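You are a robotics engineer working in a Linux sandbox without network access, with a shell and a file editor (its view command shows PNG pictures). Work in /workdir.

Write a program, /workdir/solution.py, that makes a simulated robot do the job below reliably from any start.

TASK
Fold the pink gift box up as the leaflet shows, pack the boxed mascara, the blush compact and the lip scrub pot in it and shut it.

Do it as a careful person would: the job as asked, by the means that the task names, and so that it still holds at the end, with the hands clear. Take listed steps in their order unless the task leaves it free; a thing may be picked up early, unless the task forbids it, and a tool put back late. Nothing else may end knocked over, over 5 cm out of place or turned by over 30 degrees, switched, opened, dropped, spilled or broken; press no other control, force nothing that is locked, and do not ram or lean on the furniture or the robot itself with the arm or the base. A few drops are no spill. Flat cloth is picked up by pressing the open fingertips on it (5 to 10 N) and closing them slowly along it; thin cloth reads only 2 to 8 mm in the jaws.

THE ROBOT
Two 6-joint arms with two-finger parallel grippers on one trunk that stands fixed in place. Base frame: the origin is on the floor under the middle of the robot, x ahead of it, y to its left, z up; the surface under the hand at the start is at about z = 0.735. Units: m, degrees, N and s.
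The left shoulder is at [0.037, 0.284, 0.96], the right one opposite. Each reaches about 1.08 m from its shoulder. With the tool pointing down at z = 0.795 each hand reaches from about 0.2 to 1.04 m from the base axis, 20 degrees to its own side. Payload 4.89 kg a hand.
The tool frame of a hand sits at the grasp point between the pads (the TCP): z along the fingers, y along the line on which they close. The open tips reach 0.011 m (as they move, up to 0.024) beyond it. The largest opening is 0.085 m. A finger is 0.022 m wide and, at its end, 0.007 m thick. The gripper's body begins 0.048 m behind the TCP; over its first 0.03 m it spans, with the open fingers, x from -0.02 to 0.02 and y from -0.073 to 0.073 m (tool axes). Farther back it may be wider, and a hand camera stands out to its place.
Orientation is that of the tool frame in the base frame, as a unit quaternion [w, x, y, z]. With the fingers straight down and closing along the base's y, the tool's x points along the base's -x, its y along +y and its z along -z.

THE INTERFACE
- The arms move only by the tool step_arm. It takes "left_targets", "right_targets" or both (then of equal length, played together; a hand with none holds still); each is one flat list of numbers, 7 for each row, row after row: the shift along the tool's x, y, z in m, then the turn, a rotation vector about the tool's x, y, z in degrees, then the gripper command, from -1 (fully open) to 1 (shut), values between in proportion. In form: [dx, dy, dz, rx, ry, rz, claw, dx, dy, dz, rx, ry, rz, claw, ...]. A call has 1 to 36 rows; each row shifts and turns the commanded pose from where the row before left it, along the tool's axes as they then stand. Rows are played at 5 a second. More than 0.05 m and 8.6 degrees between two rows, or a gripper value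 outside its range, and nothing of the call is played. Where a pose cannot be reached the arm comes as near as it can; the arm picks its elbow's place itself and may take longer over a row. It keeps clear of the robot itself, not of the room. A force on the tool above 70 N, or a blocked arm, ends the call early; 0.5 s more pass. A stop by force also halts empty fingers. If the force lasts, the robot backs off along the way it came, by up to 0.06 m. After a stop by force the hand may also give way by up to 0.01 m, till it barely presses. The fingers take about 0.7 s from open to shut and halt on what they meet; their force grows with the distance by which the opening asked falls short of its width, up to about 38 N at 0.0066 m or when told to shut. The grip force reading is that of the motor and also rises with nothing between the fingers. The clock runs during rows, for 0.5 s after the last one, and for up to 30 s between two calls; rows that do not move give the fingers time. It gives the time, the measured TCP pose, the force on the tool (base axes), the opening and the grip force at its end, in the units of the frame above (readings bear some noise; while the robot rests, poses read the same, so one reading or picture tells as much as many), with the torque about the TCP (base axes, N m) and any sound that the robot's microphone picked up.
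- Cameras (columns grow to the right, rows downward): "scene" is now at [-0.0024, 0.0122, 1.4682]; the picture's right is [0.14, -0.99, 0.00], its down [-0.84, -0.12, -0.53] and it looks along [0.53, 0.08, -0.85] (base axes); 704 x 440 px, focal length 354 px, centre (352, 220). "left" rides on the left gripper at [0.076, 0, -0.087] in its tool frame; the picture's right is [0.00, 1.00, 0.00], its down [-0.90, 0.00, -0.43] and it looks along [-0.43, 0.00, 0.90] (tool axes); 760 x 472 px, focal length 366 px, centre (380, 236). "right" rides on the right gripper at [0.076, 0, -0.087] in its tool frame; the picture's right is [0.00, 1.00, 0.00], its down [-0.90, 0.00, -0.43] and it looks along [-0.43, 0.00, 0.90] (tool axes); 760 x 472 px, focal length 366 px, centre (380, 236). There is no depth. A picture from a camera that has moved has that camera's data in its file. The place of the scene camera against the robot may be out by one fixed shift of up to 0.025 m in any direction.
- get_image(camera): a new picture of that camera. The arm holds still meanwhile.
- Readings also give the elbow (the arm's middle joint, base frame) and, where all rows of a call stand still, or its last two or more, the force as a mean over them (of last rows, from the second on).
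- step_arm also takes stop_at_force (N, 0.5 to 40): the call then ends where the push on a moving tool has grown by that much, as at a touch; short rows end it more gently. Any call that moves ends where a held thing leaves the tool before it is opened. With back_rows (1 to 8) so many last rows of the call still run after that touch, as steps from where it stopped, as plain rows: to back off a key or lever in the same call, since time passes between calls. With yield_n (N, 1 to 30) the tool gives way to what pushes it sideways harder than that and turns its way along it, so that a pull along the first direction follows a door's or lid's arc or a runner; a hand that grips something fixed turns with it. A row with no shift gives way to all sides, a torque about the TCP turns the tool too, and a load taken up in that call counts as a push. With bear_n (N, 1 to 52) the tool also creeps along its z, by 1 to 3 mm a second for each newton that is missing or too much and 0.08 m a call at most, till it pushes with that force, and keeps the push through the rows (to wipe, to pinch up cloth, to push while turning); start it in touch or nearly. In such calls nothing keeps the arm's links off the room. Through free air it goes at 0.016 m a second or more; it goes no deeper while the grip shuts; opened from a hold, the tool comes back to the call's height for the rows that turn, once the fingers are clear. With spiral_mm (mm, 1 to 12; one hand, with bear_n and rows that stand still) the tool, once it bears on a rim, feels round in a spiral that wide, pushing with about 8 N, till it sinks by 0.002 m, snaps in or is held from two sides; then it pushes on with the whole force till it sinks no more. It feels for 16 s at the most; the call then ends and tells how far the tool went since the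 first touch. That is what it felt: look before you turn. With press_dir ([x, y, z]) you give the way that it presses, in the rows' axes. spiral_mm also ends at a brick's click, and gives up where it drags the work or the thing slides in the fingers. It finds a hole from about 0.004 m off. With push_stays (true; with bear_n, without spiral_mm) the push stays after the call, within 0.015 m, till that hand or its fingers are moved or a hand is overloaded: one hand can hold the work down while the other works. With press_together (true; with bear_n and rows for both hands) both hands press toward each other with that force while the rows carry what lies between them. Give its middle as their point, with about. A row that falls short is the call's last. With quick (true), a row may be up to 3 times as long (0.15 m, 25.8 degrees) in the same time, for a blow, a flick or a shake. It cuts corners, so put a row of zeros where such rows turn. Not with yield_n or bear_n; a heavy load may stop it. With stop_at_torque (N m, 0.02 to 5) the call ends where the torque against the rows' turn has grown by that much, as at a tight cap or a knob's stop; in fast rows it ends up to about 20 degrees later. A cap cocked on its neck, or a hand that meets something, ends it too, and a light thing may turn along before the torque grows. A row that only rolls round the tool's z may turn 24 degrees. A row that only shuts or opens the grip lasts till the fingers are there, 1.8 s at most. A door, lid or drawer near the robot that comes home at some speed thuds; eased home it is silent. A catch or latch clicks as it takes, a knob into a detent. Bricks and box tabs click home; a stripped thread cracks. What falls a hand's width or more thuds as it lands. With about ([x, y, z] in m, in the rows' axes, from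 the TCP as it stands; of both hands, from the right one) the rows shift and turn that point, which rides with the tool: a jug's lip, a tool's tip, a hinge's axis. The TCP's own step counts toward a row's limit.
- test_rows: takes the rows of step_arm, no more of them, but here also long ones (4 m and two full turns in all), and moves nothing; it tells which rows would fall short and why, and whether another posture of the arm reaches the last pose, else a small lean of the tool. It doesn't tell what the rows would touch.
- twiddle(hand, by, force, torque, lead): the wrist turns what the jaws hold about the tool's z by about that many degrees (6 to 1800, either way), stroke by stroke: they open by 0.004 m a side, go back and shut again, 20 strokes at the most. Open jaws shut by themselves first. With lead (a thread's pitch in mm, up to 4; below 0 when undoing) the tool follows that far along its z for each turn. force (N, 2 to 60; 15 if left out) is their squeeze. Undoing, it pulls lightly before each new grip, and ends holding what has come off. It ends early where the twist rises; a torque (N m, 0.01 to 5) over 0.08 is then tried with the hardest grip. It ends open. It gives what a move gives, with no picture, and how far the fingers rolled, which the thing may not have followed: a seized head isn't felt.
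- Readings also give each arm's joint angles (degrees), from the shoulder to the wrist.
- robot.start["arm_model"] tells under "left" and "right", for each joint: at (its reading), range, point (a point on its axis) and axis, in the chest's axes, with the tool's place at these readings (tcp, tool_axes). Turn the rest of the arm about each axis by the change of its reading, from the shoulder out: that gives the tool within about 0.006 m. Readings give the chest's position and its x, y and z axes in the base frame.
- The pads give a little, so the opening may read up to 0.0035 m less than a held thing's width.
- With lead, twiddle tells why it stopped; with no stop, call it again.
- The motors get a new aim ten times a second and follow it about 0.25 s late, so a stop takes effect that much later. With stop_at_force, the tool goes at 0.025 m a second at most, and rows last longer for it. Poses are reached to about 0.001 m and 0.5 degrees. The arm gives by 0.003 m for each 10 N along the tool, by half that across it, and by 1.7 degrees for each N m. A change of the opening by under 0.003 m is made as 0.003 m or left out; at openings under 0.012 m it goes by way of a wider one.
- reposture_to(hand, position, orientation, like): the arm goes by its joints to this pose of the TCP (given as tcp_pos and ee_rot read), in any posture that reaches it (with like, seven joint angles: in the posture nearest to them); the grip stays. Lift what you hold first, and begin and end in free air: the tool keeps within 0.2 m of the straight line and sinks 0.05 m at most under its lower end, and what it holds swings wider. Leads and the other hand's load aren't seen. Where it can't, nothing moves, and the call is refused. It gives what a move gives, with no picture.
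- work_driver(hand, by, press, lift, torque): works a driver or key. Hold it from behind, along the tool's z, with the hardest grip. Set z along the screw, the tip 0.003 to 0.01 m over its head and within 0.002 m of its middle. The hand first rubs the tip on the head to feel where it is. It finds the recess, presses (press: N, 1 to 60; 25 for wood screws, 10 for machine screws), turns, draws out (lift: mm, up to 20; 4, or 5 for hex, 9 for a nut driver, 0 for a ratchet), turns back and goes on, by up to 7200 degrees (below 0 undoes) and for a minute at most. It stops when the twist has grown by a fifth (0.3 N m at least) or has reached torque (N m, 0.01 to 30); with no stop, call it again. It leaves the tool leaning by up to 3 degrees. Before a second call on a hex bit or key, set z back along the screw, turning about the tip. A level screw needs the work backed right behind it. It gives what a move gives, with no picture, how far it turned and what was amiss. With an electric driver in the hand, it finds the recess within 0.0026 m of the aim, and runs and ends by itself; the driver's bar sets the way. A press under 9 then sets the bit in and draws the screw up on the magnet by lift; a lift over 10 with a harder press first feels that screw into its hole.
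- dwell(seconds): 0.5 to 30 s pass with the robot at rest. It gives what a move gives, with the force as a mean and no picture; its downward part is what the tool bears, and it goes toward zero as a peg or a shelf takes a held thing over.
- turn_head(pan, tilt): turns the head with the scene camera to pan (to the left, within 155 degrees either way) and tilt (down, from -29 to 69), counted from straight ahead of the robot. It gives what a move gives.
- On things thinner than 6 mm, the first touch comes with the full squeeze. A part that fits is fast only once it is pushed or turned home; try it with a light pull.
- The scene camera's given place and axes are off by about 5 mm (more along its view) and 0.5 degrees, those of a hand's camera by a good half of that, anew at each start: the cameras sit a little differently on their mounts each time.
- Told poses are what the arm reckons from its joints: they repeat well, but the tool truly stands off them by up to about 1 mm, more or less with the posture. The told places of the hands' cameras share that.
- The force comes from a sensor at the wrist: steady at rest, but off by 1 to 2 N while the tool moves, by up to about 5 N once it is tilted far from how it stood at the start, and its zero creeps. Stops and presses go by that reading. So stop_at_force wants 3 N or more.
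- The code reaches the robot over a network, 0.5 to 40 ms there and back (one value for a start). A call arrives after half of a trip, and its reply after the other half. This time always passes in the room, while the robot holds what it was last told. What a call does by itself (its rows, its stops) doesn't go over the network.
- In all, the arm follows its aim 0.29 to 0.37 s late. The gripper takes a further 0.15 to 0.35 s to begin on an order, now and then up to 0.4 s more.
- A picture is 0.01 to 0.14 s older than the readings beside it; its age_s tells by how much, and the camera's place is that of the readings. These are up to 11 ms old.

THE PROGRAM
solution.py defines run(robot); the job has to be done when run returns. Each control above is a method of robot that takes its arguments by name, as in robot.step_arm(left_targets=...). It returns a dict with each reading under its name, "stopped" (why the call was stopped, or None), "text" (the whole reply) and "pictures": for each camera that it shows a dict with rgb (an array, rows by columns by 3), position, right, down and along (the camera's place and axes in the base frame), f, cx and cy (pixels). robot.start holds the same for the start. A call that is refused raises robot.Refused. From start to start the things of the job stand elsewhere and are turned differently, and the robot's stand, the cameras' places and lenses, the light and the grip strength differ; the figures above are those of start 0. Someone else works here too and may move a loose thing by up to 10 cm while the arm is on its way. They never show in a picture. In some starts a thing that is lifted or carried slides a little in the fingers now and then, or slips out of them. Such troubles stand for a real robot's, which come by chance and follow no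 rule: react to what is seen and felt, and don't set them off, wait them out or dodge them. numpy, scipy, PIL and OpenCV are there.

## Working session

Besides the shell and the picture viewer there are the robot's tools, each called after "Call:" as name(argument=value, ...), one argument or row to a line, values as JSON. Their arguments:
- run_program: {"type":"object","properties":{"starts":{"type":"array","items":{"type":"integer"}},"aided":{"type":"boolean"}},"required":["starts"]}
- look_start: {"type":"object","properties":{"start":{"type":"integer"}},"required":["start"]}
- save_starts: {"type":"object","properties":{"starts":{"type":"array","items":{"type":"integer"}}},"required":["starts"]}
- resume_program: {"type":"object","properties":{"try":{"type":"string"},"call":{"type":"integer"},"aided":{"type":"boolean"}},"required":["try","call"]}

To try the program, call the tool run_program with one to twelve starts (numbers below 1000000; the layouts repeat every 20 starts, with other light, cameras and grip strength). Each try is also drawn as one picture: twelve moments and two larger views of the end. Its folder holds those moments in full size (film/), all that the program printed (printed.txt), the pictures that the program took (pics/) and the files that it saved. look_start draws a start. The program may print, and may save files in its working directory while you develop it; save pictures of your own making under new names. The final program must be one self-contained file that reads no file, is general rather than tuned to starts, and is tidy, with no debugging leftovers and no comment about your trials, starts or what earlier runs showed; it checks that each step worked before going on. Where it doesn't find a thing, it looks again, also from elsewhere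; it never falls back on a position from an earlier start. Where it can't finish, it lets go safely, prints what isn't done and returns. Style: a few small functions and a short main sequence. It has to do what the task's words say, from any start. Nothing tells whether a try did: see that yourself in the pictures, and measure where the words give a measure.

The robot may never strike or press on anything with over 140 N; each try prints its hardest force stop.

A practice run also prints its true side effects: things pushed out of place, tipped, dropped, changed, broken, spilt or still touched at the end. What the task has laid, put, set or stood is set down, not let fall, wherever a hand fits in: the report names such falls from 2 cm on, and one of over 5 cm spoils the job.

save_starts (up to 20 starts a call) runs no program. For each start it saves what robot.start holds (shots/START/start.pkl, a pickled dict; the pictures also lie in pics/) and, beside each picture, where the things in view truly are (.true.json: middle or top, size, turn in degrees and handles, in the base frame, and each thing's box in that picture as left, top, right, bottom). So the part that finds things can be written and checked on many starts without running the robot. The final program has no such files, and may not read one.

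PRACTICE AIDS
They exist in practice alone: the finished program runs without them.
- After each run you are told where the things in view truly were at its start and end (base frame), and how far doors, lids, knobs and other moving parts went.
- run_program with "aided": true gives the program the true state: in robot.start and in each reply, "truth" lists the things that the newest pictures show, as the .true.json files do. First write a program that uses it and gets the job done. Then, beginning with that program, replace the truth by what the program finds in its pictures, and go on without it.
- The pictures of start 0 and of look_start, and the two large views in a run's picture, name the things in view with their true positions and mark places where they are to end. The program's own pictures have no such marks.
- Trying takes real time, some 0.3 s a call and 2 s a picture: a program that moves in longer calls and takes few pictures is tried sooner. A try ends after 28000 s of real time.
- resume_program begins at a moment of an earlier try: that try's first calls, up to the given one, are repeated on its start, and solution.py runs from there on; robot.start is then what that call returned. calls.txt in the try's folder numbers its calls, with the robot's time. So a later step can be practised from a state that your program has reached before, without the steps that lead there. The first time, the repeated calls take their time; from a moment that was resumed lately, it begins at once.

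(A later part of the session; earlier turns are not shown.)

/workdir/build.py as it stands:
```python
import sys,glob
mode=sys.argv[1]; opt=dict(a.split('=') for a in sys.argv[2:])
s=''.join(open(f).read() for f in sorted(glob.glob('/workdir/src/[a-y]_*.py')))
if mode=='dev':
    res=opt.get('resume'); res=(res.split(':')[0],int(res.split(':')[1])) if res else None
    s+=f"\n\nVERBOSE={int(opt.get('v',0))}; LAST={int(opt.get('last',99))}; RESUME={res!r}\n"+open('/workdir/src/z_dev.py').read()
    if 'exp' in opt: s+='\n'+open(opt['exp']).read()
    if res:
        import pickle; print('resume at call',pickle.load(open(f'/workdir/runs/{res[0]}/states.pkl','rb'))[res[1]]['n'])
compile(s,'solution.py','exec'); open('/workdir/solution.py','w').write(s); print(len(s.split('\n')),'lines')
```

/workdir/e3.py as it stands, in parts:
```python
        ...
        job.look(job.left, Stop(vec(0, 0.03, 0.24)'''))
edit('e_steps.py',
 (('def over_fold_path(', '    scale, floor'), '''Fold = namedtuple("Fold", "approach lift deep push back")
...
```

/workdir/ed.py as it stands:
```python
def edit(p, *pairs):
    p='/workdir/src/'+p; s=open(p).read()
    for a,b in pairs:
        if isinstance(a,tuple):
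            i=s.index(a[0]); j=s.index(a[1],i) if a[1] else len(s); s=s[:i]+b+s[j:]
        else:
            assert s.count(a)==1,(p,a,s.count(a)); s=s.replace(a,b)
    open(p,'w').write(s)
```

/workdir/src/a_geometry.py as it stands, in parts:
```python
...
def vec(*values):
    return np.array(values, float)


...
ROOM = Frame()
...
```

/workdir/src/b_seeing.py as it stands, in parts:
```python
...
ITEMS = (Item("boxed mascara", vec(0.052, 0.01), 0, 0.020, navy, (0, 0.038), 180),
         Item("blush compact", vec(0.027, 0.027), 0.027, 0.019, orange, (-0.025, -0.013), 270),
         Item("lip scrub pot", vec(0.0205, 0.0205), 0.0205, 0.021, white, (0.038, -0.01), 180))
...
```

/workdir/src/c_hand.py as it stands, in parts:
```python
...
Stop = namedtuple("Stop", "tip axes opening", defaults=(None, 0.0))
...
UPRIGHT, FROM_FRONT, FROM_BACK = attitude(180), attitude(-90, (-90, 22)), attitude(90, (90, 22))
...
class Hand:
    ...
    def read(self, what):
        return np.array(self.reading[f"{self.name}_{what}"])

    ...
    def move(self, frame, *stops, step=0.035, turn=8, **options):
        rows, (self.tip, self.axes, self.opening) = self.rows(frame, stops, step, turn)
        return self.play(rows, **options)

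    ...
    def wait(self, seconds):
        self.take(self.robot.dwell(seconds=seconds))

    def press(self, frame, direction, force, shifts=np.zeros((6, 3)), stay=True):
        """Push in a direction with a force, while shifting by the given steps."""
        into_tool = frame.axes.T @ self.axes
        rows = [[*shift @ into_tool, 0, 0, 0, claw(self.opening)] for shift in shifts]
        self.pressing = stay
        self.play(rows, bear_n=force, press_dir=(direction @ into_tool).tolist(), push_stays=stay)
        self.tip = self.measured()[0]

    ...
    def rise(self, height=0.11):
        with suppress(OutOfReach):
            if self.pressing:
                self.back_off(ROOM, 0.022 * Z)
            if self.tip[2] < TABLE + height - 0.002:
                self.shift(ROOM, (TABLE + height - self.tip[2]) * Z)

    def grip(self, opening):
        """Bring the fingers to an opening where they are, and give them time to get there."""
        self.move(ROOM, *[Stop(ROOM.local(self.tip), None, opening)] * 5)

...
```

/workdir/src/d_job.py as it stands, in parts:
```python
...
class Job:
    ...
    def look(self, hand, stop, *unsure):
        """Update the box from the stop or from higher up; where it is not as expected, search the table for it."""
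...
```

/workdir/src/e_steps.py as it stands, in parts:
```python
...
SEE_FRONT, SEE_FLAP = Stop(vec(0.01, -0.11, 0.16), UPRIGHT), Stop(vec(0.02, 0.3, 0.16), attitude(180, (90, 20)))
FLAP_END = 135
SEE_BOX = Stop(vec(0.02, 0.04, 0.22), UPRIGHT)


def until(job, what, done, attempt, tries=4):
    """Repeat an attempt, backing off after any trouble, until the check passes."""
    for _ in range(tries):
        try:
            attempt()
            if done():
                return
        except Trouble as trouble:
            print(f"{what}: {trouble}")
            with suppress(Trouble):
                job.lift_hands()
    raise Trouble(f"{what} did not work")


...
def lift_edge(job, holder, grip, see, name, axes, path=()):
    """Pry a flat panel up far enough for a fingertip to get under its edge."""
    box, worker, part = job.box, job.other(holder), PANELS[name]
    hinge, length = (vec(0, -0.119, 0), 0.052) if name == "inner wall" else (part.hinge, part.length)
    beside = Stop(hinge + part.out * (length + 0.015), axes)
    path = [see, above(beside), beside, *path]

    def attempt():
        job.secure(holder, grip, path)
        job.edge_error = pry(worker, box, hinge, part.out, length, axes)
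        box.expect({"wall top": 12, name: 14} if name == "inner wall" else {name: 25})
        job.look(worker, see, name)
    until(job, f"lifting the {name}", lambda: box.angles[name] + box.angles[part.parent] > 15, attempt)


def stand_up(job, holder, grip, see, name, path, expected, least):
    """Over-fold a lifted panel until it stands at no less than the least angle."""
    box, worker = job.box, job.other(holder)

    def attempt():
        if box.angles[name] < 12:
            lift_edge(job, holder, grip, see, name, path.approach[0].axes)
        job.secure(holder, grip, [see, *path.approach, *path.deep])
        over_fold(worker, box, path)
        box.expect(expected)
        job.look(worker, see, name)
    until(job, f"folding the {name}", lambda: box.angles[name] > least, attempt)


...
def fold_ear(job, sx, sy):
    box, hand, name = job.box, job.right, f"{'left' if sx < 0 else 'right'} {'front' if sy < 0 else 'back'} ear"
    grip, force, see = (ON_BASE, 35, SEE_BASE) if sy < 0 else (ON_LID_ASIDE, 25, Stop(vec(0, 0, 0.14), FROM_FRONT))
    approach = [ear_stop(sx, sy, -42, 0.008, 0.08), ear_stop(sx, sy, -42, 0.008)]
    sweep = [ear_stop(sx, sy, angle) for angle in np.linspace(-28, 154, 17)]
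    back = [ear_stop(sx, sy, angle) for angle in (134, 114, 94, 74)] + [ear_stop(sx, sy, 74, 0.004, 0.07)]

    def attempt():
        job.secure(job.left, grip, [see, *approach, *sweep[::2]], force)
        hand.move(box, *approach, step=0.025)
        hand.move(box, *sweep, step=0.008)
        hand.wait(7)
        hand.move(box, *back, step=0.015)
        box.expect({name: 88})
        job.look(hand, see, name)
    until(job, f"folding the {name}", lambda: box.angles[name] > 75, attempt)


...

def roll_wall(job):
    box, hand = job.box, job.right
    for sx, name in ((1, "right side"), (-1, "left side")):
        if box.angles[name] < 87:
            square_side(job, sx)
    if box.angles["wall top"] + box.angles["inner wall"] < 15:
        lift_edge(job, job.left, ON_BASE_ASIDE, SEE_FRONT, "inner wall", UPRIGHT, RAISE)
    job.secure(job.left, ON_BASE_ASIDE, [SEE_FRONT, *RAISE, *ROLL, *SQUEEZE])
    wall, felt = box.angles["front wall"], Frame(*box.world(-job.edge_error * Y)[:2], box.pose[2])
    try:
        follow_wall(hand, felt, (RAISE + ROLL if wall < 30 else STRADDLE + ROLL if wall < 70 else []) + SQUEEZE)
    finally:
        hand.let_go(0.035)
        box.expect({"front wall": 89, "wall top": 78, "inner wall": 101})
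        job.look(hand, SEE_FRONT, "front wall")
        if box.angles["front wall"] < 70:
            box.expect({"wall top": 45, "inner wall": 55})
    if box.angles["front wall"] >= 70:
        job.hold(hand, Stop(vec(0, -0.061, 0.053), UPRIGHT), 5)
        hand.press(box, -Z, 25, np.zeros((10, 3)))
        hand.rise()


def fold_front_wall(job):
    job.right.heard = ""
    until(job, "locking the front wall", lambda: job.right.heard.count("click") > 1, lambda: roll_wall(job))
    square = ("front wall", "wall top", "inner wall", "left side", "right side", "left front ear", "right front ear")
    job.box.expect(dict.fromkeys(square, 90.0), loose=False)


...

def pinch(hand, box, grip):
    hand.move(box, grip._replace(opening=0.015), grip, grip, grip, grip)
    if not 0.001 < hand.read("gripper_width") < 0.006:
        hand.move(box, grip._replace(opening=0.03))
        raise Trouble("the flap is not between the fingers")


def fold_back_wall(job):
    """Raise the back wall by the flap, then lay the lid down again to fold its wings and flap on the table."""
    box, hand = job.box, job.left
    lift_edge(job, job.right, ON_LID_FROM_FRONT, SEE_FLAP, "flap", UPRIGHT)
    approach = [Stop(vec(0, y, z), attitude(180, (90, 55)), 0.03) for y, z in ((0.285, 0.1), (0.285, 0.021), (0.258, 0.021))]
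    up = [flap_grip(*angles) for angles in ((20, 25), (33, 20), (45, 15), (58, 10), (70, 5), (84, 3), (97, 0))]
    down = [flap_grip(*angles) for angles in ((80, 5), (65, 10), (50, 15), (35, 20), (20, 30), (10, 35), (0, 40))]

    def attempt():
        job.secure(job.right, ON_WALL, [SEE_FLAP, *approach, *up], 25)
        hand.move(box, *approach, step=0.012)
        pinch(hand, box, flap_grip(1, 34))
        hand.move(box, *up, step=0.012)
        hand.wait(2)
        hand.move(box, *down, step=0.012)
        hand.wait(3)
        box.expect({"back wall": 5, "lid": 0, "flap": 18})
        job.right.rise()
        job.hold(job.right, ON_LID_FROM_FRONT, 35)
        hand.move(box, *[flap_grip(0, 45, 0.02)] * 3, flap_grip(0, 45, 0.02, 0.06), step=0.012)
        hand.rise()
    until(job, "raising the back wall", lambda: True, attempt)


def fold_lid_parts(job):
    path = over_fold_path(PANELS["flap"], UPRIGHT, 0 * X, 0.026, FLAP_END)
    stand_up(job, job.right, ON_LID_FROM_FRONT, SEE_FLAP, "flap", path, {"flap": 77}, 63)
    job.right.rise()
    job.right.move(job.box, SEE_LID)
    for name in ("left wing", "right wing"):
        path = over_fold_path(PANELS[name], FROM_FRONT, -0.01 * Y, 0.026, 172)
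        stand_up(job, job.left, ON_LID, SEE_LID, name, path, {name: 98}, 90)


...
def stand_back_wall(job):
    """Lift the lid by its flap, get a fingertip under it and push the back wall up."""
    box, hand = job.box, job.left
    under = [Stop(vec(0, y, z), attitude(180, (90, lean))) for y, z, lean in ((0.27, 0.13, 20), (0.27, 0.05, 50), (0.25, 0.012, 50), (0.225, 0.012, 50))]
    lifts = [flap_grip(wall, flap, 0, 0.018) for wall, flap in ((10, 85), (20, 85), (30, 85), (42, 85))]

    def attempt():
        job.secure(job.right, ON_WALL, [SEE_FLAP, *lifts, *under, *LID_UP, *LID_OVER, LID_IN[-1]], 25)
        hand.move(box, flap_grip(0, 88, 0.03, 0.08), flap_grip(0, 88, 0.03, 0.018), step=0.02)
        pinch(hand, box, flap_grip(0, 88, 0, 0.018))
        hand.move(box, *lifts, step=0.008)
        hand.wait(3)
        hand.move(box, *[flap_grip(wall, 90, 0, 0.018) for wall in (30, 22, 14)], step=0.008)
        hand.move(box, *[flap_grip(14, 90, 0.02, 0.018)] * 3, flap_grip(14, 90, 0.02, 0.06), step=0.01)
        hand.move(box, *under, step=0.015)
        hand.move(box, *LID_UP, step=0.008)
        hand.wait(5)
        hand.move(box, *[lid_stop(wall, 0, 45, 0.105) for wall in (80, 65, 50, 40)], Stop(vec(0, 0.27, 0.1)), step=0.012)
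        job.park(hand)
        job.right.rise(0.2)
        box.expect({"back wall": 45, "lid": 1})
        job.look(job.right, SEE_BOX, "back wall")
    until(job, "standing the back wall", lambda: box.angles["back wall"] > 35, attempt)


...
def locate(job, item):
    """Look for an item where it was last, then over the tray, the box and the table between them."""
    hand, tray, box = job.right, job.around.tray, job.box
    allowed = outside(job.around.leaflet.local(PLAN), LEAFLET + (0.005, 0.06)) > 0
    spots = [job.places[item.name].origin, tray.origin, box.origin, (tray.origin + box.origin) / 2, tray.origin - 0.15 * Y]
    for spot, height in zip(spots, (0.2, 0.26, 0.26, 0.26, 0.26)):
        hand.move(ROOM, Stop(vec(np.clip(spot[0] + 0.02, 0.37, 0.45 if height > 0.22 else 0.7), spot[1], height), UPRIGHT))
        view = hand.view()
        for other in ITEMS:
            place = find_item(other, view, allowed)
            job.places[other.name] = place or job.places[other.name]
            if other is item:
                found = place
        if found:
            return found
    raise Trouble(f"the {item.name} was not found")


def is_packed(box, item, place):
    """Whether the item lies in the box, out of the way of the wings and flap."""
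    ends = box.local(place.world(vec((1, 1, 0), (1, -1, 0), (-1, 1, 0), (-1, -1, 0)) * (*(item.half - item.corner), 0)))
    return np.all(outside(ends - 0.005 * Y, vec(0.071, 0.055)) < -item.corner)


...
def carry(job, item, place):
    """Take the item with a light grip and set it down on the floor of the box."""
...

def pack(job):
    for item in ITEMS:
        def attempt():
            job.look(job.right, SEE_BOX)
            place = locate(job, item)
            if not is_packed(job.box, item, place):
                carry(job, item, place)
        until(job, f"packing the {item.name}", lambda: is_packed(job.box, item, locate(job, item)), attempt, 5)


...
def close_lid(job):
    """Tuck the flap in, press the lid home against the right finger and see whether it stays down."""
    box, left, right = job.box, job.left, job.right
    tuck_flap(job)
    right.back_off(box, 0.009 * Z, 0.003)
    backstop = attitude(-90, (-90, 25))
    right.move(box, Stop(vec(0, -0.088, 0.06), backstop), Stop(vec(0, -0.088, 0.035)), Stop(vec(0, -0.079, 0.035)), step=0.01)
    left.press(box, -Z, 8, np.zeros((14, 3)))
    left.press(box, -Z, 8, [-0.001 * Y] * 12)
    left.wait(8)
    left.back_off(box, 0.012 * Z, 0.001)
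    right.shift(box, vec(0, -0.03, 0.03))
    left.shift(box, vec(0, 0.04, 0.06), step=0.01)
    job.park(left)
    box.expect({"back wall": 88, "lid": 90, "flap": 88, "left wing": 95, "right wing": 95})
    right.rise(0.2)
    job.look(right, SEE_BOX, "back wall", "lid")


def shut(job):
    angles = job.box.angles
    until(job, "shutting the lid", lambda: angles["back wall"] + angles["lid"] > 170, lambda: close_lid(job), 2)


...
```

View /workdir/runs/065_start6/film.png

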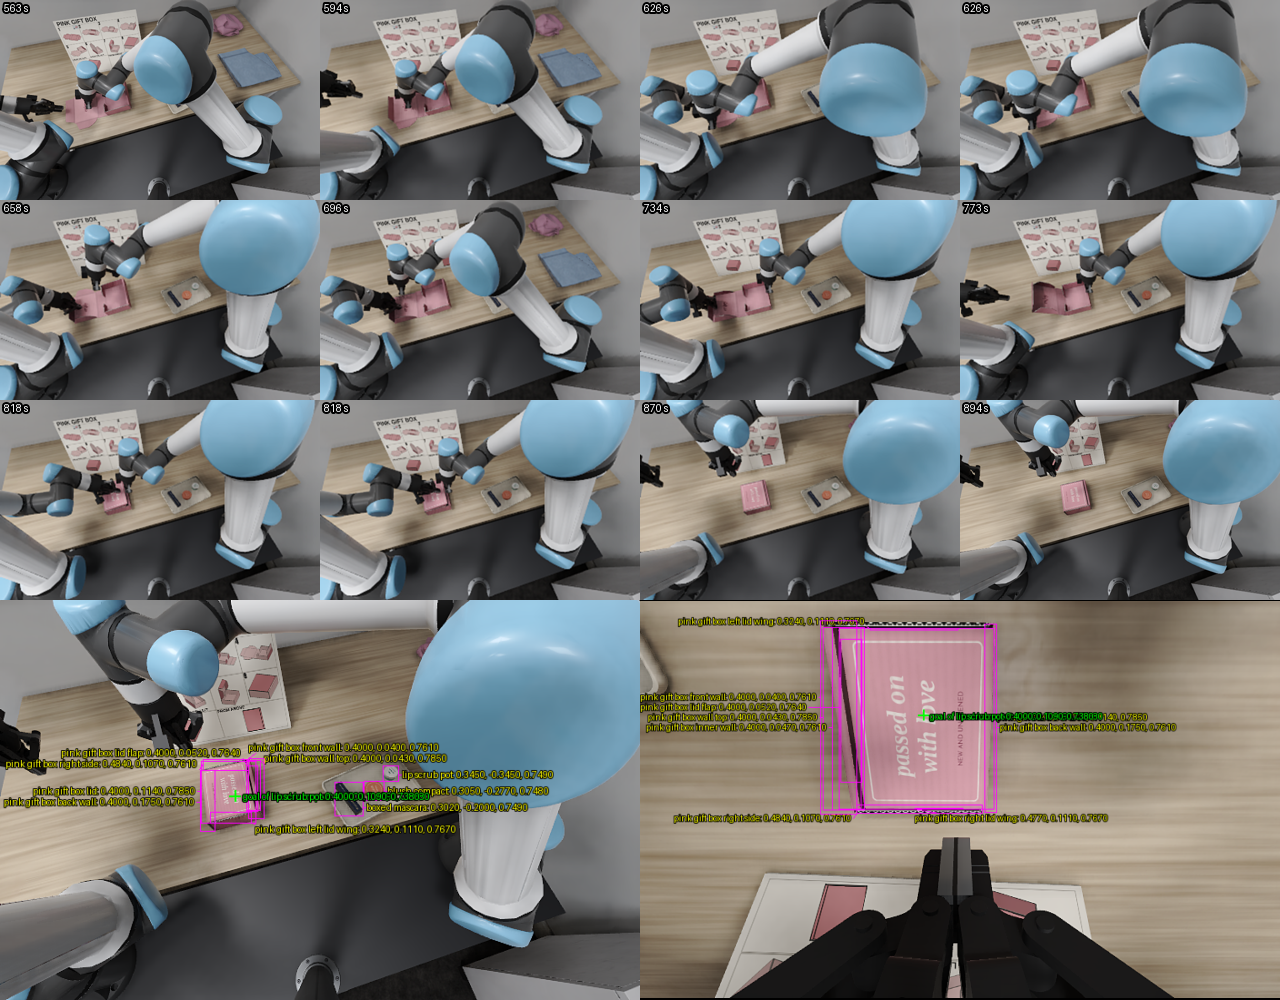

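```bash
cd /workdir
cp -r src src_bak7
cat > e5.py <<'E'
from ed import edit
edit('e_steps.py',
 ("FLAP_END = 135\n", ""),
 ("0.026, FLAP_END)", "0.026, 138)"),
 ('{"flap": 77}, 63', '{"flap": 79}, 70'),
 ('''def until(job, what, done, attempt, tries=4):
    """Repeat an attempt, backing off after any trouble, until the check passes."""
    for _ in range(tries):
        try:
            attempt()
            if done():
                return
''', '''def repeat(job, what, attempt, tries=4):
    """Repeat an attempt until it tells of success, and back off after any trouble."""
    for _ in range(tries):
        try:
            if attempt():
                return
'''),
 ('''    until(job, f"lifting the {name}", lambda: box.angles[name] + box.angles[part.parent] > 15, attempt)''',
  '''        return box.angles[name] + box.angles[part.parent] > 15
    repeat(job, f"lifting the {name}", attempt)'''),
 ('''    until(job, f"folding the {name}", lambda: box.angles[name] > least, attempt)''',
  '''        return box.angles[name] > least
    repeat(job, f"folding the {name}", attempt)'''),
 ('''    until(job, f"folding the {name}", lambda: box.angles[name] > 75, attempt)''',
  '''        return box.angles[name] > 75
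    repeat(job, f"folding the {name}", attempt)'''),
 ('''def roll_wall(job):
''', '''def roll_wall(job):
    """Roll the front wall over the ears and press its top; tell whether both tabs have clicked."""
'''),
 ('''        hand.press(box, -Z, 25, np.zeros((10, 3)))
        hand.rise()
''', '''        hand.press(box, -Z, 25, np.zeros((10, 3)))
        hand.rise()
    return hand.heard.count("click") > 1
'''),
 ('''until(job, "locking the front wall", lambda: job.right.heard.count("click") > 1, lambda: roll_wall(job))''',
  '''repeat(job, "locking the front wall", lambda: roll_wall(job))'''),
 ('''def pinch(hand, box, grip):
    hand.move(box, grip._replace(opening=0.015), grip, grip, grip, grip)
    if not 0.001 < hand.read("gripper_width") < 0.006:
''', '''def holds_card(hand):
    return 0.001 < hand.read("gripper_width") < 0.006


def pinch(hand, box, grip):
    hand.move(box, grip._replace(opening=0.015), grip, grip, grip, grip)
    if not holds_card(hand):
'''),
 ('''        hand.wait(2)
        hand.move(box, *down, step=0.012)''', '''        hand.wait(2)
        raised = holds_card(hand)
        hand.move(box, *down, step=0.012)'''),
 ('''    until(job, "raising the back wall", lambda: True, attempt)''', '''        return raised
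    repeat(job, "raising the back wall", attempt)'''),
 ('''    until(job, "standing the back wall", lambda: box.angles["back wall"] > 35, attempt)''',
  '''        return box.angles["back wall"] > 35
    repeat(job, "standing the back wall", attempt)'''),
 ('''        hand.move(ROOM, Stop(vec(np.clip(spot[0] + 0.02, 0.37, 0.45 if height > 0.22 else 0.7), spot[1], height), UPRIGHT))
''', '''        with suppress(OutOfReach):
            hand.move(ROOM, Stop(vec(np.clip(spot[0] + 0.02, 0.37, 0.45 if height > 0.22 else 0.7), spot[1], height), UPRIGHT))
'''),
 ('''def pack(job):
    for item in ITEMS:
        def attempt():
            job.look(job.right, SEE_BOX)
            place = locate(job, item)
            if not is_packed(job.box, item, place):
                carry(job, item, place)
        until(job, f"packing the {item.name}", lambda: is_packed(job.box, item, locate(job, item)), attempt, 5)
''', '''def pack_item(job, item):
    job.look(job.right, SEE_BOX)
    place = locate(job, item)
    if not is_packed(job.box, item, place):
        carry(job, item, place)
        place = locate(job, item)
    return is_packed(job.box, item, place)


def pack(job):
    for item in ITEMS:
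        repeat(job, f"packing the {item.name}", lambda: pack_item(job, item), 5)
'''),
 ('''    job.look(right, SEE_BOX, "back wall", "lid")
''', '''    job.look(right, SEE_BOX, "back wall", "lid")
    return box.angles["back wall"] + box.angles["lid"] > 170
'''),
 ('''    angles = job.box.angles
    until(job, "shutting the lid", lambda: angles["back wall"] + angles["lid"] > 170, lambda: close_lid(job), 2)''',
  '''    repeat(job, "shutting the lid", lambda: close_lid(job), 2)'''),
)
E
python e5.py; grep -n "until(" src/*.py; python build.py dev v=1; grep -h -A3 "== 5 " runs/063_start8/log.txt | head -5; grep -n "w0.00" runs/063_start8/log.txt | sed -n 1,40p | cut -c1-170 | grep " l " | head -20
```

```text
1354 lines
== 5 the back wall #282 506s real 897s
      #283 l move [-1.9 45.9 15.4] F[-0.4 -1.   1. ] w0.0 g28.5 
      #284 l move [ -2.2  46.  110. ] F[-0.1 -1.   1. ] w0.0 g28.0 
      #285 l move [ 19.7 300.2 160. ] F[-0.5 -0.6  0.9] w0.0 g28.4 
299:      #325 l move [ -0.5 258.1  19.8] F[-1.7 -3.5  1.9] w0.0029 g33.8 LID=2 FL=31
300:      #326 l move [ -0.4  42.3 200.2] F[ 0.6  1.2 -0.2] w0.0032 g34.1 LID=8 FL=-3
301:      #327 l wait [ -0.3  42.4 200.2] F[ 1.   1.1 -0.2] w0.0032 g33.3 
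302:      #328 l move [  0.  258.6  19.1] F[-0.4  1.5  3.1] w0.0029 g33.8 LID=-0 FL=38
303:      #329 l wait [  0.  258.5  18.9] F[0.1 1.3 3.1] w0.0029 g33.5 
426:      #463 l move [ -0.2 239.9  20.3] F[-1.5  1.7  1.5] w0.0032 g33.1 
427:      #464 l move [  1.1 183.4 131.4] F[-0.2  0.4  0.1] w0.0029 g33.2 LID=3 FL=78
428:      #465 l wait [  1.  183.3 131.6] F[-0.5 -0.  -0.4] w0.0029 g33.6 
429:      #466 l move [  1.2 230.6  62. ] F[-0.1  4.6  3. ] w0.0032 g33.2 FL=84
```

Call:
run_program(
  starts=[9,2,4,6,17,11,12,13,14,15,18,16],
  aided=true,
)

```text
start 9: the program ran to its end; ended at 254 s after 145 calls; force stops 0; side effects: gift left dust is still touched; gift right front ear is still touched; picture: runs/066_start9/film.png
truly, at the start (base frame, m): pink gift box middle [0.463, 0.259, 0.736], turned 151.0 degrees; boxed mascara middle [0.401, -0.282, 0.749], turned 169.0 degrees; pink gift box inside top [0.462, 0.258, 0.738], turned 151.0 degrees; blush compact middle [0.433, -0.212, 0.748], turned 152.0 degrees; lip scrub pot middle [0.428, -0.134, 0.749], turned 173.0 degrees; pink gift box left side middle [0.557, 0.206, 0.736], turned to -0.0 degrees (shut 90.0, open 0.0); pink gift box left back ear middle [0.512, 0.127, 0.736], turned to 0.0 degrees (shut 90.0, open 0.0); gift box leaflet middle [0.726, 0.099, 0.868], turned -91.0 degrees; pink gift box back wall middle [0.418, 0.18, 0.736], turned to -0.0 degrees (shut 90.0, open 0.0); pink gift box left front ear middle [0.603, 0.286, 0.736], turned to -0.0 degrees (shut 90.0, open 0.0); spares tray middle [0.422, -0.207, 0.743], turned 164.0 degrees; pink gift box left lid wing middle [0.459, 0.054, 0.736], turned to 0.0 degrees (shut 90.0, open 0.0); pink gift box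 front wall middle [0.507, 0.339, 0.736], turned to -0.0 degrees (shut 90.0, open 0.0); pink gift box lid middle [0.375, 0.105, 0.736], turned to -0.0 degrees (shut 90.0, open 0.0); pink gift box wall top middle [0.521, 0.363, 0.736], turned to -0.0 degrees (shut 90.0, open 0.0); pink gift box inner wall middle [0.535, 0.387, 0.736], turned to -0.0 degrees (shut 90.0, open 0.0)
truly, at the end (base frame, m): pink gift box middle [0.466, 0.422, 0.737], turned 80.0 degrees; pink gift box inside top [0.464, 0.422, 0.738], turned 80.0 degrees; pink gift box right front ear middle [0.576, 0.513, 0.736], turned to -0.0 degrees (shut 90.0, open 0.0); pink gift box left lid wing middle [0.272, 0.357, 0.736], turned to -0.0 degrees (shut 90.0, open 0.0); pink gift box left back ear middle [0.358, 0.331, 0.737], turned to 0.0 degrees (shut 90.0, open 0.0); pink gift box right side middle [0.485, 0.529, 0.737], turned to -0.0 degrees (shut 90.0, open 0.0); pink gift box lid middle [0.291, 0.453, 0.736], turned to 0.0 degrees (shut 90.0, open 0.0); pink gift box front wall middle [0.556, 0.406, 0.737], turned to 0.0 degrees (shut 90.0, open 0.0); pink gift box wall top middle [0.583, 0.401, 0.737], turned to -0.0 degrees (shut 90.0, open 0.0); pink gift box inner wall middle [0.61, 0.396, 0.737], turned to -0.0 degrees (shut 90.0, open 0.0); pink gift box back wall middle [0.376, 0.438, 0.737], turned to -0.0 degrees (shut 90.0, open 0.0); pink gift box lid flap middle [0.211, 0.467, 0.737], turned to 0.0 degrees (shut 90.0, open 0.0); pink gift box left side middle [0.447, 0.315, 0.737], turned to 0.0 degrees (shut 90.0, open 0.0); pink gift box right back ear middle [0.395, 0.544, 0.737], turned to 0.0 degrees (shut 90.0, open 0.0); pink gift box right lid wing middle [0.305,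 0.55, 0.737], turned to 0.0 degrees (shut 90.0, open 0.0); pink gift box left front ear middle [0.538, 0.299, 0.737], turned to 0.0 degrees (shut 90.0, open 0.0)
truly, parts that move: pink gift box left side turns from 90 (shut) to 0 (open) degrees: -0 at the start, -0 to -0 on the way, 0 at the end; pink gift box left back ear turns from 90 (shut) to 0 (open) degrees: 0 at the start, 0 to 0 on the way, 0 at the end; pink gift box back wall turns from 90 (shut) to 0 (open) degrees: -0 at the start, -0 to -0 on the way, -0 at the end; pink gift box left front ear turns from 90 (shut) to 0 (open) degrees: -0 at the start, -0 to -0 on the way, 0 at the end; pink gift box left lid wing turns from 90 (shut) to 0 (open) degrees: 0 at the start, 0 to 0 on the way, -0 at the end; pink gift box front wall turns from 90 (shut) to 0 (open) degrees: -0 at the start, -0 to -0 on the way, 0 at the end; pink gift box lid turns from 90 (shut) to 0 (open) degrees: -0 at the start, -0 to -0 on the way, 0 at the end; pink gift box wall top turns from 90 (shut) to 0 (open) degrees: -0 at the start, -0 to -0 on the way, -0 at the end
FAILED in 1 Trouble('stopped in row 21 (right hand): the arm was blocked (hand on the other arm); the commanded pose is now the measured one')

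start 2: the program ran to its end; ended at 1049 s after 574 calls; force stops 0; side effects: none; picture: runs/066_start2/film.png
truly, at the start (base frame, m): pink gift box middle [0.513, 0.132, 0.736], turned -1.0 degrees; boxed mascara middle [0.381, -0.121, 0.749], turned 78.0 degrees; pink gift box inside top [0.513, 0.133, 0.738], turned -1.0 degrees; blush compact middle [0.451, -0.155, 0.748], turned 61.0 degrees; lip scrub pot middle [0.529, -0.151, 0.749], turned 82.0 degrees; gift box leaflet middle [0.825, 0.151, 0.868], turned -75.0 degrees; pink gift box right side middle [0.622, 0.129, 0.736], turned to -0.0 degrees (shut 90.0, open 0.0); pink gift box right back ear middle [0.623, 0.22, 0.736], turned to 0.0 degrees (shut 90.0, open 0.0); pink gift box right front ear middle [0.62, 0.037, 0.736], turned to -0.0 degrees (shut 90.0, open 0.0); pink gift box right lid wing middle [0.614, 0.31, 0.736], turned to 0.0 degrees (shut 90.0, open 0.0); pink gift box back wall middle [0.515, 0.223, 0.736], turned to -0.0 degrees (shut 90.0, open 0.0); pink gift box front wall middle [0.511, 0.04, 0.736], turned to -0.0 degrees (shut 90.0, open 0.0); pink gift box lid middle [0.517, 0.309, 0.736], turned to -0.0 degrees (shut 90.0, open 0.0); spares tray middle [0.456, -0.144, 0.743], turned 73.0 degrees; pink gift box wall top middle [0.511, 0.012, 0.736], turned to -0.0 degrees (shut 90.0, open 0.0); pink gift box inner wall middle [0.51, -0.015, 0.736], turned to 0.0 degrees (shut 90.0, open 0.0)
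truly, at the end (base frame, m): pink gift box middle [0.512, 0.184, 0.736], turned -1.0 degrees; pink gift box inside top [0.512, 0.186, 0.738], turned -1.0 degrees; pink gift box lid middle [0.512, 0.191, 0.785], turned to 92.9 degrees (shut 90.0, open 0.0); pink gift box back wall middle [0.513, 0.252, 0.761], turned to 87.5 degrees (shut 90.0, open 0.0); pink gift box wall top middle [0.511, 0.121, 0.785], turned to 93.9 degrees (shut 90.0, open 0.0); pink gift box right back ear middle [0.569, 0.247, 0.761], turned to 89.4 degrees (shut 90.0, open 0.0); pink gift box right lid wing middle [0.589, 0.188, 0.767], turned to 98.4 degrees (shut 90.0, open 0.0); pink gift box right side middle [0.596, 0.183, 0.761], turned to 90.1 degrees (shut 90.0, open 0.0); pink gift box left back ear middle [0.456, 0.248, 0.761], turned to 89.4 degrees (shut 90.0, open 0.0); pink gift box left lid wing middle [0.435, 0.19, 0.767], turned to 98.7 degrees (shut 90.0, open 0.0); pink gift box lid flap middle [0.511, 0.129, 0.765], turned to 86.7 degrees (shut 90.0, open 0.0); pink gift box inner wall middle [0.511, 0.125, 0.761], turned to 85.2 degrees (shut 90.0, open 0.0); pink gift box front wall middle [0.511, 0.118, 0.761], turned to 89.4 degrees (shut 90.0, open 0.0); pink gift box right front ear middle [0.566, 0.12, 0.761], turned to 89.6 degrees (shut 90.0, open 0.0); pink gift box left side middle [0.428, 0.185, 0.761], turned to 90.0 degrees (shut 90.0, open 0.0); pink gift box left front ear middle [0.457, 0.122, 0.761], turned to 89.6 degrees (shut 90.0, open 0.0)
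truly, parts that move: pink gift box right side turns from 90 (shut) to 0 (open) degrees: -0 at the start, -0 to 160.4 on the way, 90.1 at the end; pink gift box right back ear turns from 90 (shut) to 0 (open) degrees: 0 at the start, -77 to 154 on the way, 89.4 at the end; pink gift box right front ear turns from 90 (shut) to 0 (open) degrees: -0 at the start, -77.1 to 155.3 on the way, 89.6 at the end; pink gift box right lid wing turns from 90 (shut) to 0 (open) degrees: 0 at the start, 0 to 165.5 on the way, 98.4 at the end; pink gift box back wall turns from 90 (shut) to 0 (open) degrees: -0 at the start, -0 to 90.5 on the way, 87.5 at the end; pink gift box front wall turns from 90 (shut) to 0 (open) degrees: -0 at the start, -0 to 90.6 on the way, 89.4 at the end; pink gift box lid turns from 90 (shut) to 0 (open) degrees: -0 at the start, -0.9 to 92.9 on the way, 92.9 at the end; pink gift box wall top turns from 90 (shut) to 0 (open) degrees: -0 at the start, -0 to 97.1 on the way, 93.9 at the end

start 4: the program ran to its end; ended at 1139 s after 665 calls; force stops 0; side effects: none; picture: runs/066_start4/film.png
truly, at the start (base frame, m): pink gift box middle [0.496, 0.27, 0.736], turned 0.0 degrees; boxed mascara middle [0.467, -0.092, 0.749], turned -24.0 degrees; pink gift box inside top [0.496, 0.272, 0.738], turned 0.0 degrees; blush compact middle [0.42, -0.153, 0.748], turned -41.0 degrees; lip scrub pot middle [0.407, -0.231, 0.749], turned -20.0 degrees; pink gift box back wall middle [0.496, 0.361, 0.736], turned to -0.0 degrees (shut 90.0, open 0.0); pink gift box right back ear middle [0.604, 0.361, 0.736], turned to 0.0 degrees (shut 90.0, open 0.0); pink gift box lid middle [0.496, 0.447, 0.736], turned to -0.0 degrees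 (shut 90.0, open 0.0); pink gift box right side middle [0.604, 0.27, 0.736], turned to -0.0 degrees (shut 90.0, open 0.0); pink gift box left back ear middle [0.387, 0.361, 0.736], turned to 0.0 degrees (shut 90.0, open 0.0); pink gift box left side middle [0.387, 0.27, 0.736], turned to -0.0 degrees (shut 90.0, open 0.0); pink gift box right lid wing middle [0.594, 0.45, 0.736], turned to 0.0 degrees (shut 90.0, open 0.0); pink gift box front wall middle [0.496, 0.179, 0.736], turned to -0.0 degrees (shut 90.0, open 0.0); pink gift box left lid wing middle [0.398, 0.45, 0.736], turned to 0.0 degrees (shut 90.0, open 0.0); pink gift box right front ear middle [0.604, 0.178, 0.736], turned to -0.0 degrees (shut 90.0, open 0.0); pink gift box wall top middle [0.496, 0.151, 0.736], turned to -0.0 degrees (shut 90.0, open 0.0)
truly, at the end (base frame, m): pink gift box middle [0.495, 0.202, 0.736], turned 1.0 degrees; pink gift box inside top [0.495, 0.203, 0.738], turned 1.0 degrees; pink gift box lid middle [0.495, 0.209, 0.785], turned to 92.7 degrees (shut 90.0, open 0.0); pink gift box back wall middle [0.494, 0.269, 0.761], turned to 87.5 degrees (shut 90.0, open 0.0); pink gift box wall top middle [0.496, 0.138, 0.786], turned to 90.3 degrees (shut 90.0, open 0.0); pink gift box right back ear middle [0.55, 0.266, 0.76], turned to 89.9 degrees (shut 90.0, open 0.0); pink gift box right lid wing middle [0.572, 0.207, 0.767], turned to 97.0 degrees (shut 90.0, open 0.0); pink gift box left back ear middle [0.437, 0.264, 0.761], turned to 89.5 degrees (shut 90.0, open 0.0); pink gift box right side middle [0.578, 0.203, 0.761], turned to 91.5 degrees (shut 90.0, open 0.0); pink gift box left lid wing middle [0.418, 0.205, 0.767], turned to 98.7 degrees (shut 90.0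, open 0.0); pink gift box lid flap middle [0.496, 0.146, 0.765], turned to 87.0 degrees (shut 90.0, open 0.0); pink gift box inner wall middle [0.496, 0.142, 0.761], turned to 88.8 degrees (shut 90.0, open 0.0); pink gift box left side middle [0.411, 0.2, 0.761], turned to 90.0 degrees (shut 90.0, open 0.0); pink gift box front wall middle [0.496, 0.135, 0.761], turned to 89.4 degrees (shut 90.0, open 0.0); pink gift box right front ear middle [0.55, 0.139, 0.76], turned to 89.6 degrees (shut 90.0, open 0.0); pink gift box left front ear middle [0.441, 0.137, 0.761], turned to 89.6 degrees (shut 90.0, open 0.0)
truly, parts that move: pink gift box back wall turns from 90 (shut) to 0 (open) degrees: -0 at the start, -0 to 90.5 on the way, 87.5 at the end; pink gift box right back ear turns from 90 (shut) to 0 (open) degrees: 0 at the start, -76.8 to 153.6 on the way, 89.9 at the end; pink gift box lid turns from 90 (shut) to 0 (open) degrees: -0 at the start, -0.9 to 94 on the way, 92.7 at the end; pink gift box right side turns from 90 (shut) to 0 (open) degrees: -0 at the start, -0 to 160.3 on the way, 91.5 at the end; pink gift box left back ear turns from 90 (shut) to 0 (open) degrees: 0 at the start, -76 to 155.7 on the way, 89.5 at the end; pink gift box left side turns from 90 (shut) to 0 (open) degrees: -0 at the start, -0 to 160.1 on the way, 90 at the end; pink gift box right lid wing turns from 90 (shut) to 0 (open) degrees: 0 at the start, 0 to 163.3 on the way, 97 at the end; pink gift box front wall turns from 90 (shut) to 0 (open) degrees: -0 at the start, -0 to 90.6 on the way, 89.4 at the end

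start 6: the program ran to its end; ended at 1016 s after 556 calls; force stops 0; side effects: none; picture: runs/066_start6/film.png
truly, at the start (base frame, m): pink gift box middle [0.394, 0.101, 0.736], turned -9.0 degrees; boxed mascara middle [0.302, -0.2, 0.749], turned 16.0 degrees; pink gift box inside top [0.394, 0.103, 0.738], turned -9.0 degrees; blush compact middle [0.305, -0.277, 0.748], turned -1.0 degrees; lip scrub pot middle [0.345, -0.345, 0.749], turned 20.0 degrees; gift box leaflet middle [0.706, 0.096, 0.868], turned -93.0 degrees; pink gift box right side middle [0.501, 0.084, 0.736], turned to -0.0 degrees (shut 90.0, open 0.0); pink gift box right back ear middle [0.515, 0.174, 0.736], turned to 0.0 degrees (shut 90.0, open 0.0); pink gift box right front ear middle [0.487, -0.007, 0.736], turned to -0.0 degrees (shut 90.0, open 0.0); pink gift box right lid wing middle [0.518, 0.264, 0.736], turned to 0.0 degrees (shut 90.0, open 0.0); pink gift box back wall middle [0.408, 0.191, 0.736], turned to -0.0 degrees (shut 90.0, open 0.0); folded shorts middle [0.394, -0.745, 0.759], turned -89.0 degrees; folded shorts middle [0.387, -0.748, 0.743], turned -91.0 degrees; pink gift box front wall middle [0.38, 0.011, 0.736], turned to -0.0 degrees (shut 90.0, open 0.0); pink gift box wall top middle [0.375, -0.017, 0.736], turned to -0.0 degrees (shut 90.0, open 0.0); pink gift box lid middle [0.421, 0.276, 0.736], turned to -0.0 degrees (shut 90.0, open 0.0)
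truly, at the end (base frame, m): pink gift box middle [0.401, 0.106, 0.736], turned -1.0 degrees; pink gift box inside top [0.401, 0.108, 0.738], turned -1.0 degrees; pink gift box lid middle [0.401, 0.113, 0.785], turned to 92.6 degrees (shut 90.0, open 0.0); pink gift box back wall middle [0.401, 0.174, 0.761], turned to 87.5 degrees (shut 90.0, open 0.0); pink gift box wall top middle [0.4, 0.042, 0.785], turned to 92.4 degrees (shut 90.0, open 0.0); pink gift box right lid wing middle [0.477, 0.109, 0.767], turned to 98.5 degrees (shut 90.0, open 0.0); pink gift box right back ear middle [0.457, 0.169, 0.76], turned to 89.5 degrees (shut 90.0, open 0.0); pink gift box right side middle [0.484, 0.105, 0.761], turned to 91.5 degrees (shut 90.0, open 0.0); pink gift box left back ear middle [0.345, 0.17, 0.761], turned to 89.5 degrees (shut 90.0, open 0.0); pink gift box lid flap middle [0.4, 0.051, 0.765], turned to 87.0 degrees (shut 90.0, open 0.0); pink gift box left lid wing middle [0.324, 0.111, 0.767], turned to 98.2 degrees (shut 90.0, open 0.0); pink gift box inner wall middle [0.4, 0.046, 0.761], turned to 86.8 degrees (shut 90.0, open 0.0); pink gift box front wall middle [0.4, 0.039, 0.761], turned to 89.4 degrees (shut 90.0, open 0.0); pink gift box left side middle [0.317, 0.107, 0.761], turned to 90.8 degrees (shut 90.0, open 0.0); pink gift box right front ear middle [0.454, 0.042, 0.76], turned to 89.6 degrees (shut 90.0, open 0.0); pink gift box left front ear middle [0.346, 0.043, 0.761], turned to 89.6 degrees (shut 90.0, open 0.0)
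truly, parts that move: pink gift box right side turns from 90 (shut) to 0 (open) degrees: -0 at the start, -0 to 160.5 on the way, 91.5 at the end; pink gift box right back ear turns from 90 (shut) to 0 (open) degrees: 0 at the start, -77.5 to 152.1 on the way, 89.5 at the end; pink gift box right front ear turns from 90 (shut) to 0 (open) degrees: -0 at the start, -77.5 to 153.9 on the way, 89.6 at the end; pink gift box right lid wing turns from 90 (shut) to 0 (open) degrees: 0 at the start, 0 to 165.7 on the way, 98.5 at the end; pink gift box back wall turns from 90 (shut) to 0 (open) degrees: -0 at the start, -0 to 90.5 on the way, 87.5 at the end; pink gift box front wall turns from 90 (shut) to 0 (open) degrees: -0 at the start, -0 to 90.6 on the way, 89.4 at the end; pink gift box wall top turns from 90 (shut) to 0 (open) degrees: -0 at the start, -0 to 97.8 on the way, 92.4 at the end; pink gift box lid turns from 90 (shut) to 0 (open) degrees: -0 at the start, -1.4 to 92.6 on the way, 92.6 at the end

start 17: the program ran to its end; ended at 1183 s after 674 calls; force stops 0; side effects: none; picture: runs/066_start17/film.png
truly, at the start (base frame, m): pink gift box middle [0.41, 0.139, 0.736], turned 17.0 degrees; boxed mascara middle [0.464, -0.153, 0.749], turned -97.0 degrees; pink gift box inside top [0.409, 0.141, 0.738], turned 17.0 degrees; blush compact middle [0.392, -0.126, 0.748], turned -114.0 degrees; lip scrub pot middle [0.314, -0.136, 0.749], turned -93.0 degrees; gift box leaflet middle [0.693, 0.144, 0.868], turned -74.0 degrees; pink gift box right back ear middle [0.488, 0.257, 0.736], turned to 0.0 degrees (shut 90.0, open 0.0); pink gift box right side middle [0.514, 0.17, 0.736], turned to -0.0 degrees (shut 90.0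, open 0.0); pink gift box right lid wing middle [0.452, 0.34, 0.736], turned to 0.0 degrees (shut 90.0, open 0.0); pink gift box right front ear middle [0.54, 0.082, 0.736], turned to -0.0 degrees (shut 90.0, open 0.0); spares tray middle [0.387, -0.137, 0.743], turned -102.0 degrees; pink gift box back wall middle [0.384, 0.227, 0.736], turned to -0.0 degrees (shut 90.0, open 0.0); pink gift box inner wall middle [0.452, -0.001, 0.736], turned to 0.0 degrees (shut 90.0, open 0.0); pink gift box lid middle [0.359, 0.309, 0.736], turned to -0.0 degrees (shut 90.0, open 0.0); pink gift box wall top middle [0.444, 0.025, 0.736], turned to -0.0 degrees (shut 90.0, open 0.0); pink gift box front wall middle [0.436, 0.052, 0.736], turned to -0.0 degrees (shut 90.0, open 0.0)
truly, at the end (base frame, m): pink gift box middle [0.433, 0.184, 0.736], turned 4.0 degrees; pink gift box inside top [0.433, 0.186, 0.738], turned 4.0 degrees; pink gift box lid middle [0.432, 0.191, 0.785], turned to 92.6 degrees (shut 90.0, open 0.0); pink gift box back wall middle [0.428, 0.252, 0.761], turned to 87.5 degrees (shut 90.0, open 0.0); pink gift box wall top middle [0.437, 0.121, 0.785], turned to 91.6 degrees (shut 90.0, open 0.0); pink gift box right back ear middle [0.485, 0.251, 0.761], turned to 89.4 degrees (shut 90.0, open 0.0); pink gift box right lid wing middle [0.509, 0.193, 0.767], turned to 99.3 degrees (shut 90.0, open 0.0); pink gift box left back ear middle [0.372, 0.244, 0.761], turned to 89.5 degrees (shut 90.0, open 0.0); pink gift box right side middle [0.517, 0.189, 0.761], turned to 90.0 degrees (shut 90.0, open 0.0); pink gift box left lid wing middle [0.356, 0.183, 0.767], turned to 97.9 degrees (shut 90.0, open 0.0); pink gift box lid flap middle [0.436, 0.129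, 0.765], turned to 87.0 degrees (shut 90.0, open 0.0); pink gift box inner wall middle [0.436, 0.124, 0.761], turned to 87.6 degrees (shut 90.0, open 0.0); pink gift box left side middle [0.349, 0.179, 0.761], turned to 90.0 degrees (shut 90.0, open 0.0); pink gift box front wall middle [0.437, 0.117, 0.761], turned to 89.4 degrees (shut 90.0, open 0.0); pink gift box right front ear middle [0.491, 0.124, 0.761], turned to 89.6 degrees (shut 90.0, open 0.0); pink gift box left front ear middle [0.382, 0.117, 0.761], turned to 89.6 degrees (shut 90.0, open 0.0)
truly, parts that move: pink gift box right back ear turns from 90 (shut) to 0 (open) degrees: 0 at the start, -77.8 to 153 on the way, 89.4 at the end; pink gift box right side turns from 90 (shut) to 0 (open) degrees: -0 at the start, -0 to 160.6 on the way, 90 at the end; pink gift box right lid wing turns from 90 (shut) to 0 (open) degrees: 0 at the start, 0 to 167.1 on the way, 99.3 at the end; pink gift box right front ear turns from 90 (shut) to 0 (open) degrees: -0 at the start, -77.9 to 150.9 on the way, 89.6 at the end; pink gift box back wall turns from 90 (shut) to 0 (open) degrees: -0 at the start, -0 to 90.5 on the way, 87.5 at the end; pink gift box inner wall turns from 90 (shut) to 0 (open) degrees: 0 at the start, 0 to 109 on the way, 87.6 at the end; pink gift box lid turns from 90 (shut) to 0 (open) degrees: -0 at the start, -0.8 to 94.5 on the way, 92.6 at the end; pink gift box wall top turns from 90 (shut) to 0 (open) degrees: -0 at the start, -0 to 97.7 on the way, 91.6 at the end
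packing the lip scrub pot: the lip scrub pot is not between the fingers

start 11: the program ran to its end; ended at 1094 s after 612 calls; force stops 0; side effects: none; picture: runs/066_start11/film.png
truly, at the start (base frame, m): pink gift box middle [0.42, 0.099, 0.736], turned -2.0 degrees; boxed mascara middle [0.48, -0.282, 0.749], turned -125.0 degrees; pink gift box inside top [0.42, 0.101, 0.738], turned -2.0 degrees; blush compact middle [0.43, -0.224, 0.748], turned -142.0 degrees; lip scrub pot middle [0.357, -0.196, 0.749], turned -121.0 degrees; gift box leaflet middle [0.751, 0.042, 0.868], turned -81.0 degrees; pink gift box right side middle [0.529, 0.096, 0.736], turned to -0.0 degrees (shut 90.0, open 0.0); spares tray middle [0.421, -0.232, 0.743], turned -130.0 degrees; pink gift box right back ear middle [0.532, 0.186, 0.736], turned to 0.0 degrees (shut 90.0, open 0.0); pink gift box right front ear middle [0.526, 0.003, 0.736], turned to -0.0 degrees (shut 90.0, open 0.0); pink gift box back wall middle [0.423, 0.19, 0.736], turned to -0.0 degrees (shut 90.0, open 0.0); pink gift box right lid wing middle [0.524, 0.276, 0.736], turned to 0.0 degrees (shut 90.0, open 0.0); pink gift box front wall middle [0.417, 0.008, 0.736], turned to -0.0 degrees (shut 90.0, open 0.0); pink gift box lid middle [0.426, 0.276, 0.736], turned to -0.0 degrees (shut 90.0, open 0.0); pink gift box wall top middle [0.416, -0.02, 0.736], turned to -0.0 degrees (shut 90.0, open 0.0); pink gift box inner wall middle [0.416, -0.048, 0.736], turned to 0.0 degrees (shut 90.0, open 0.0)
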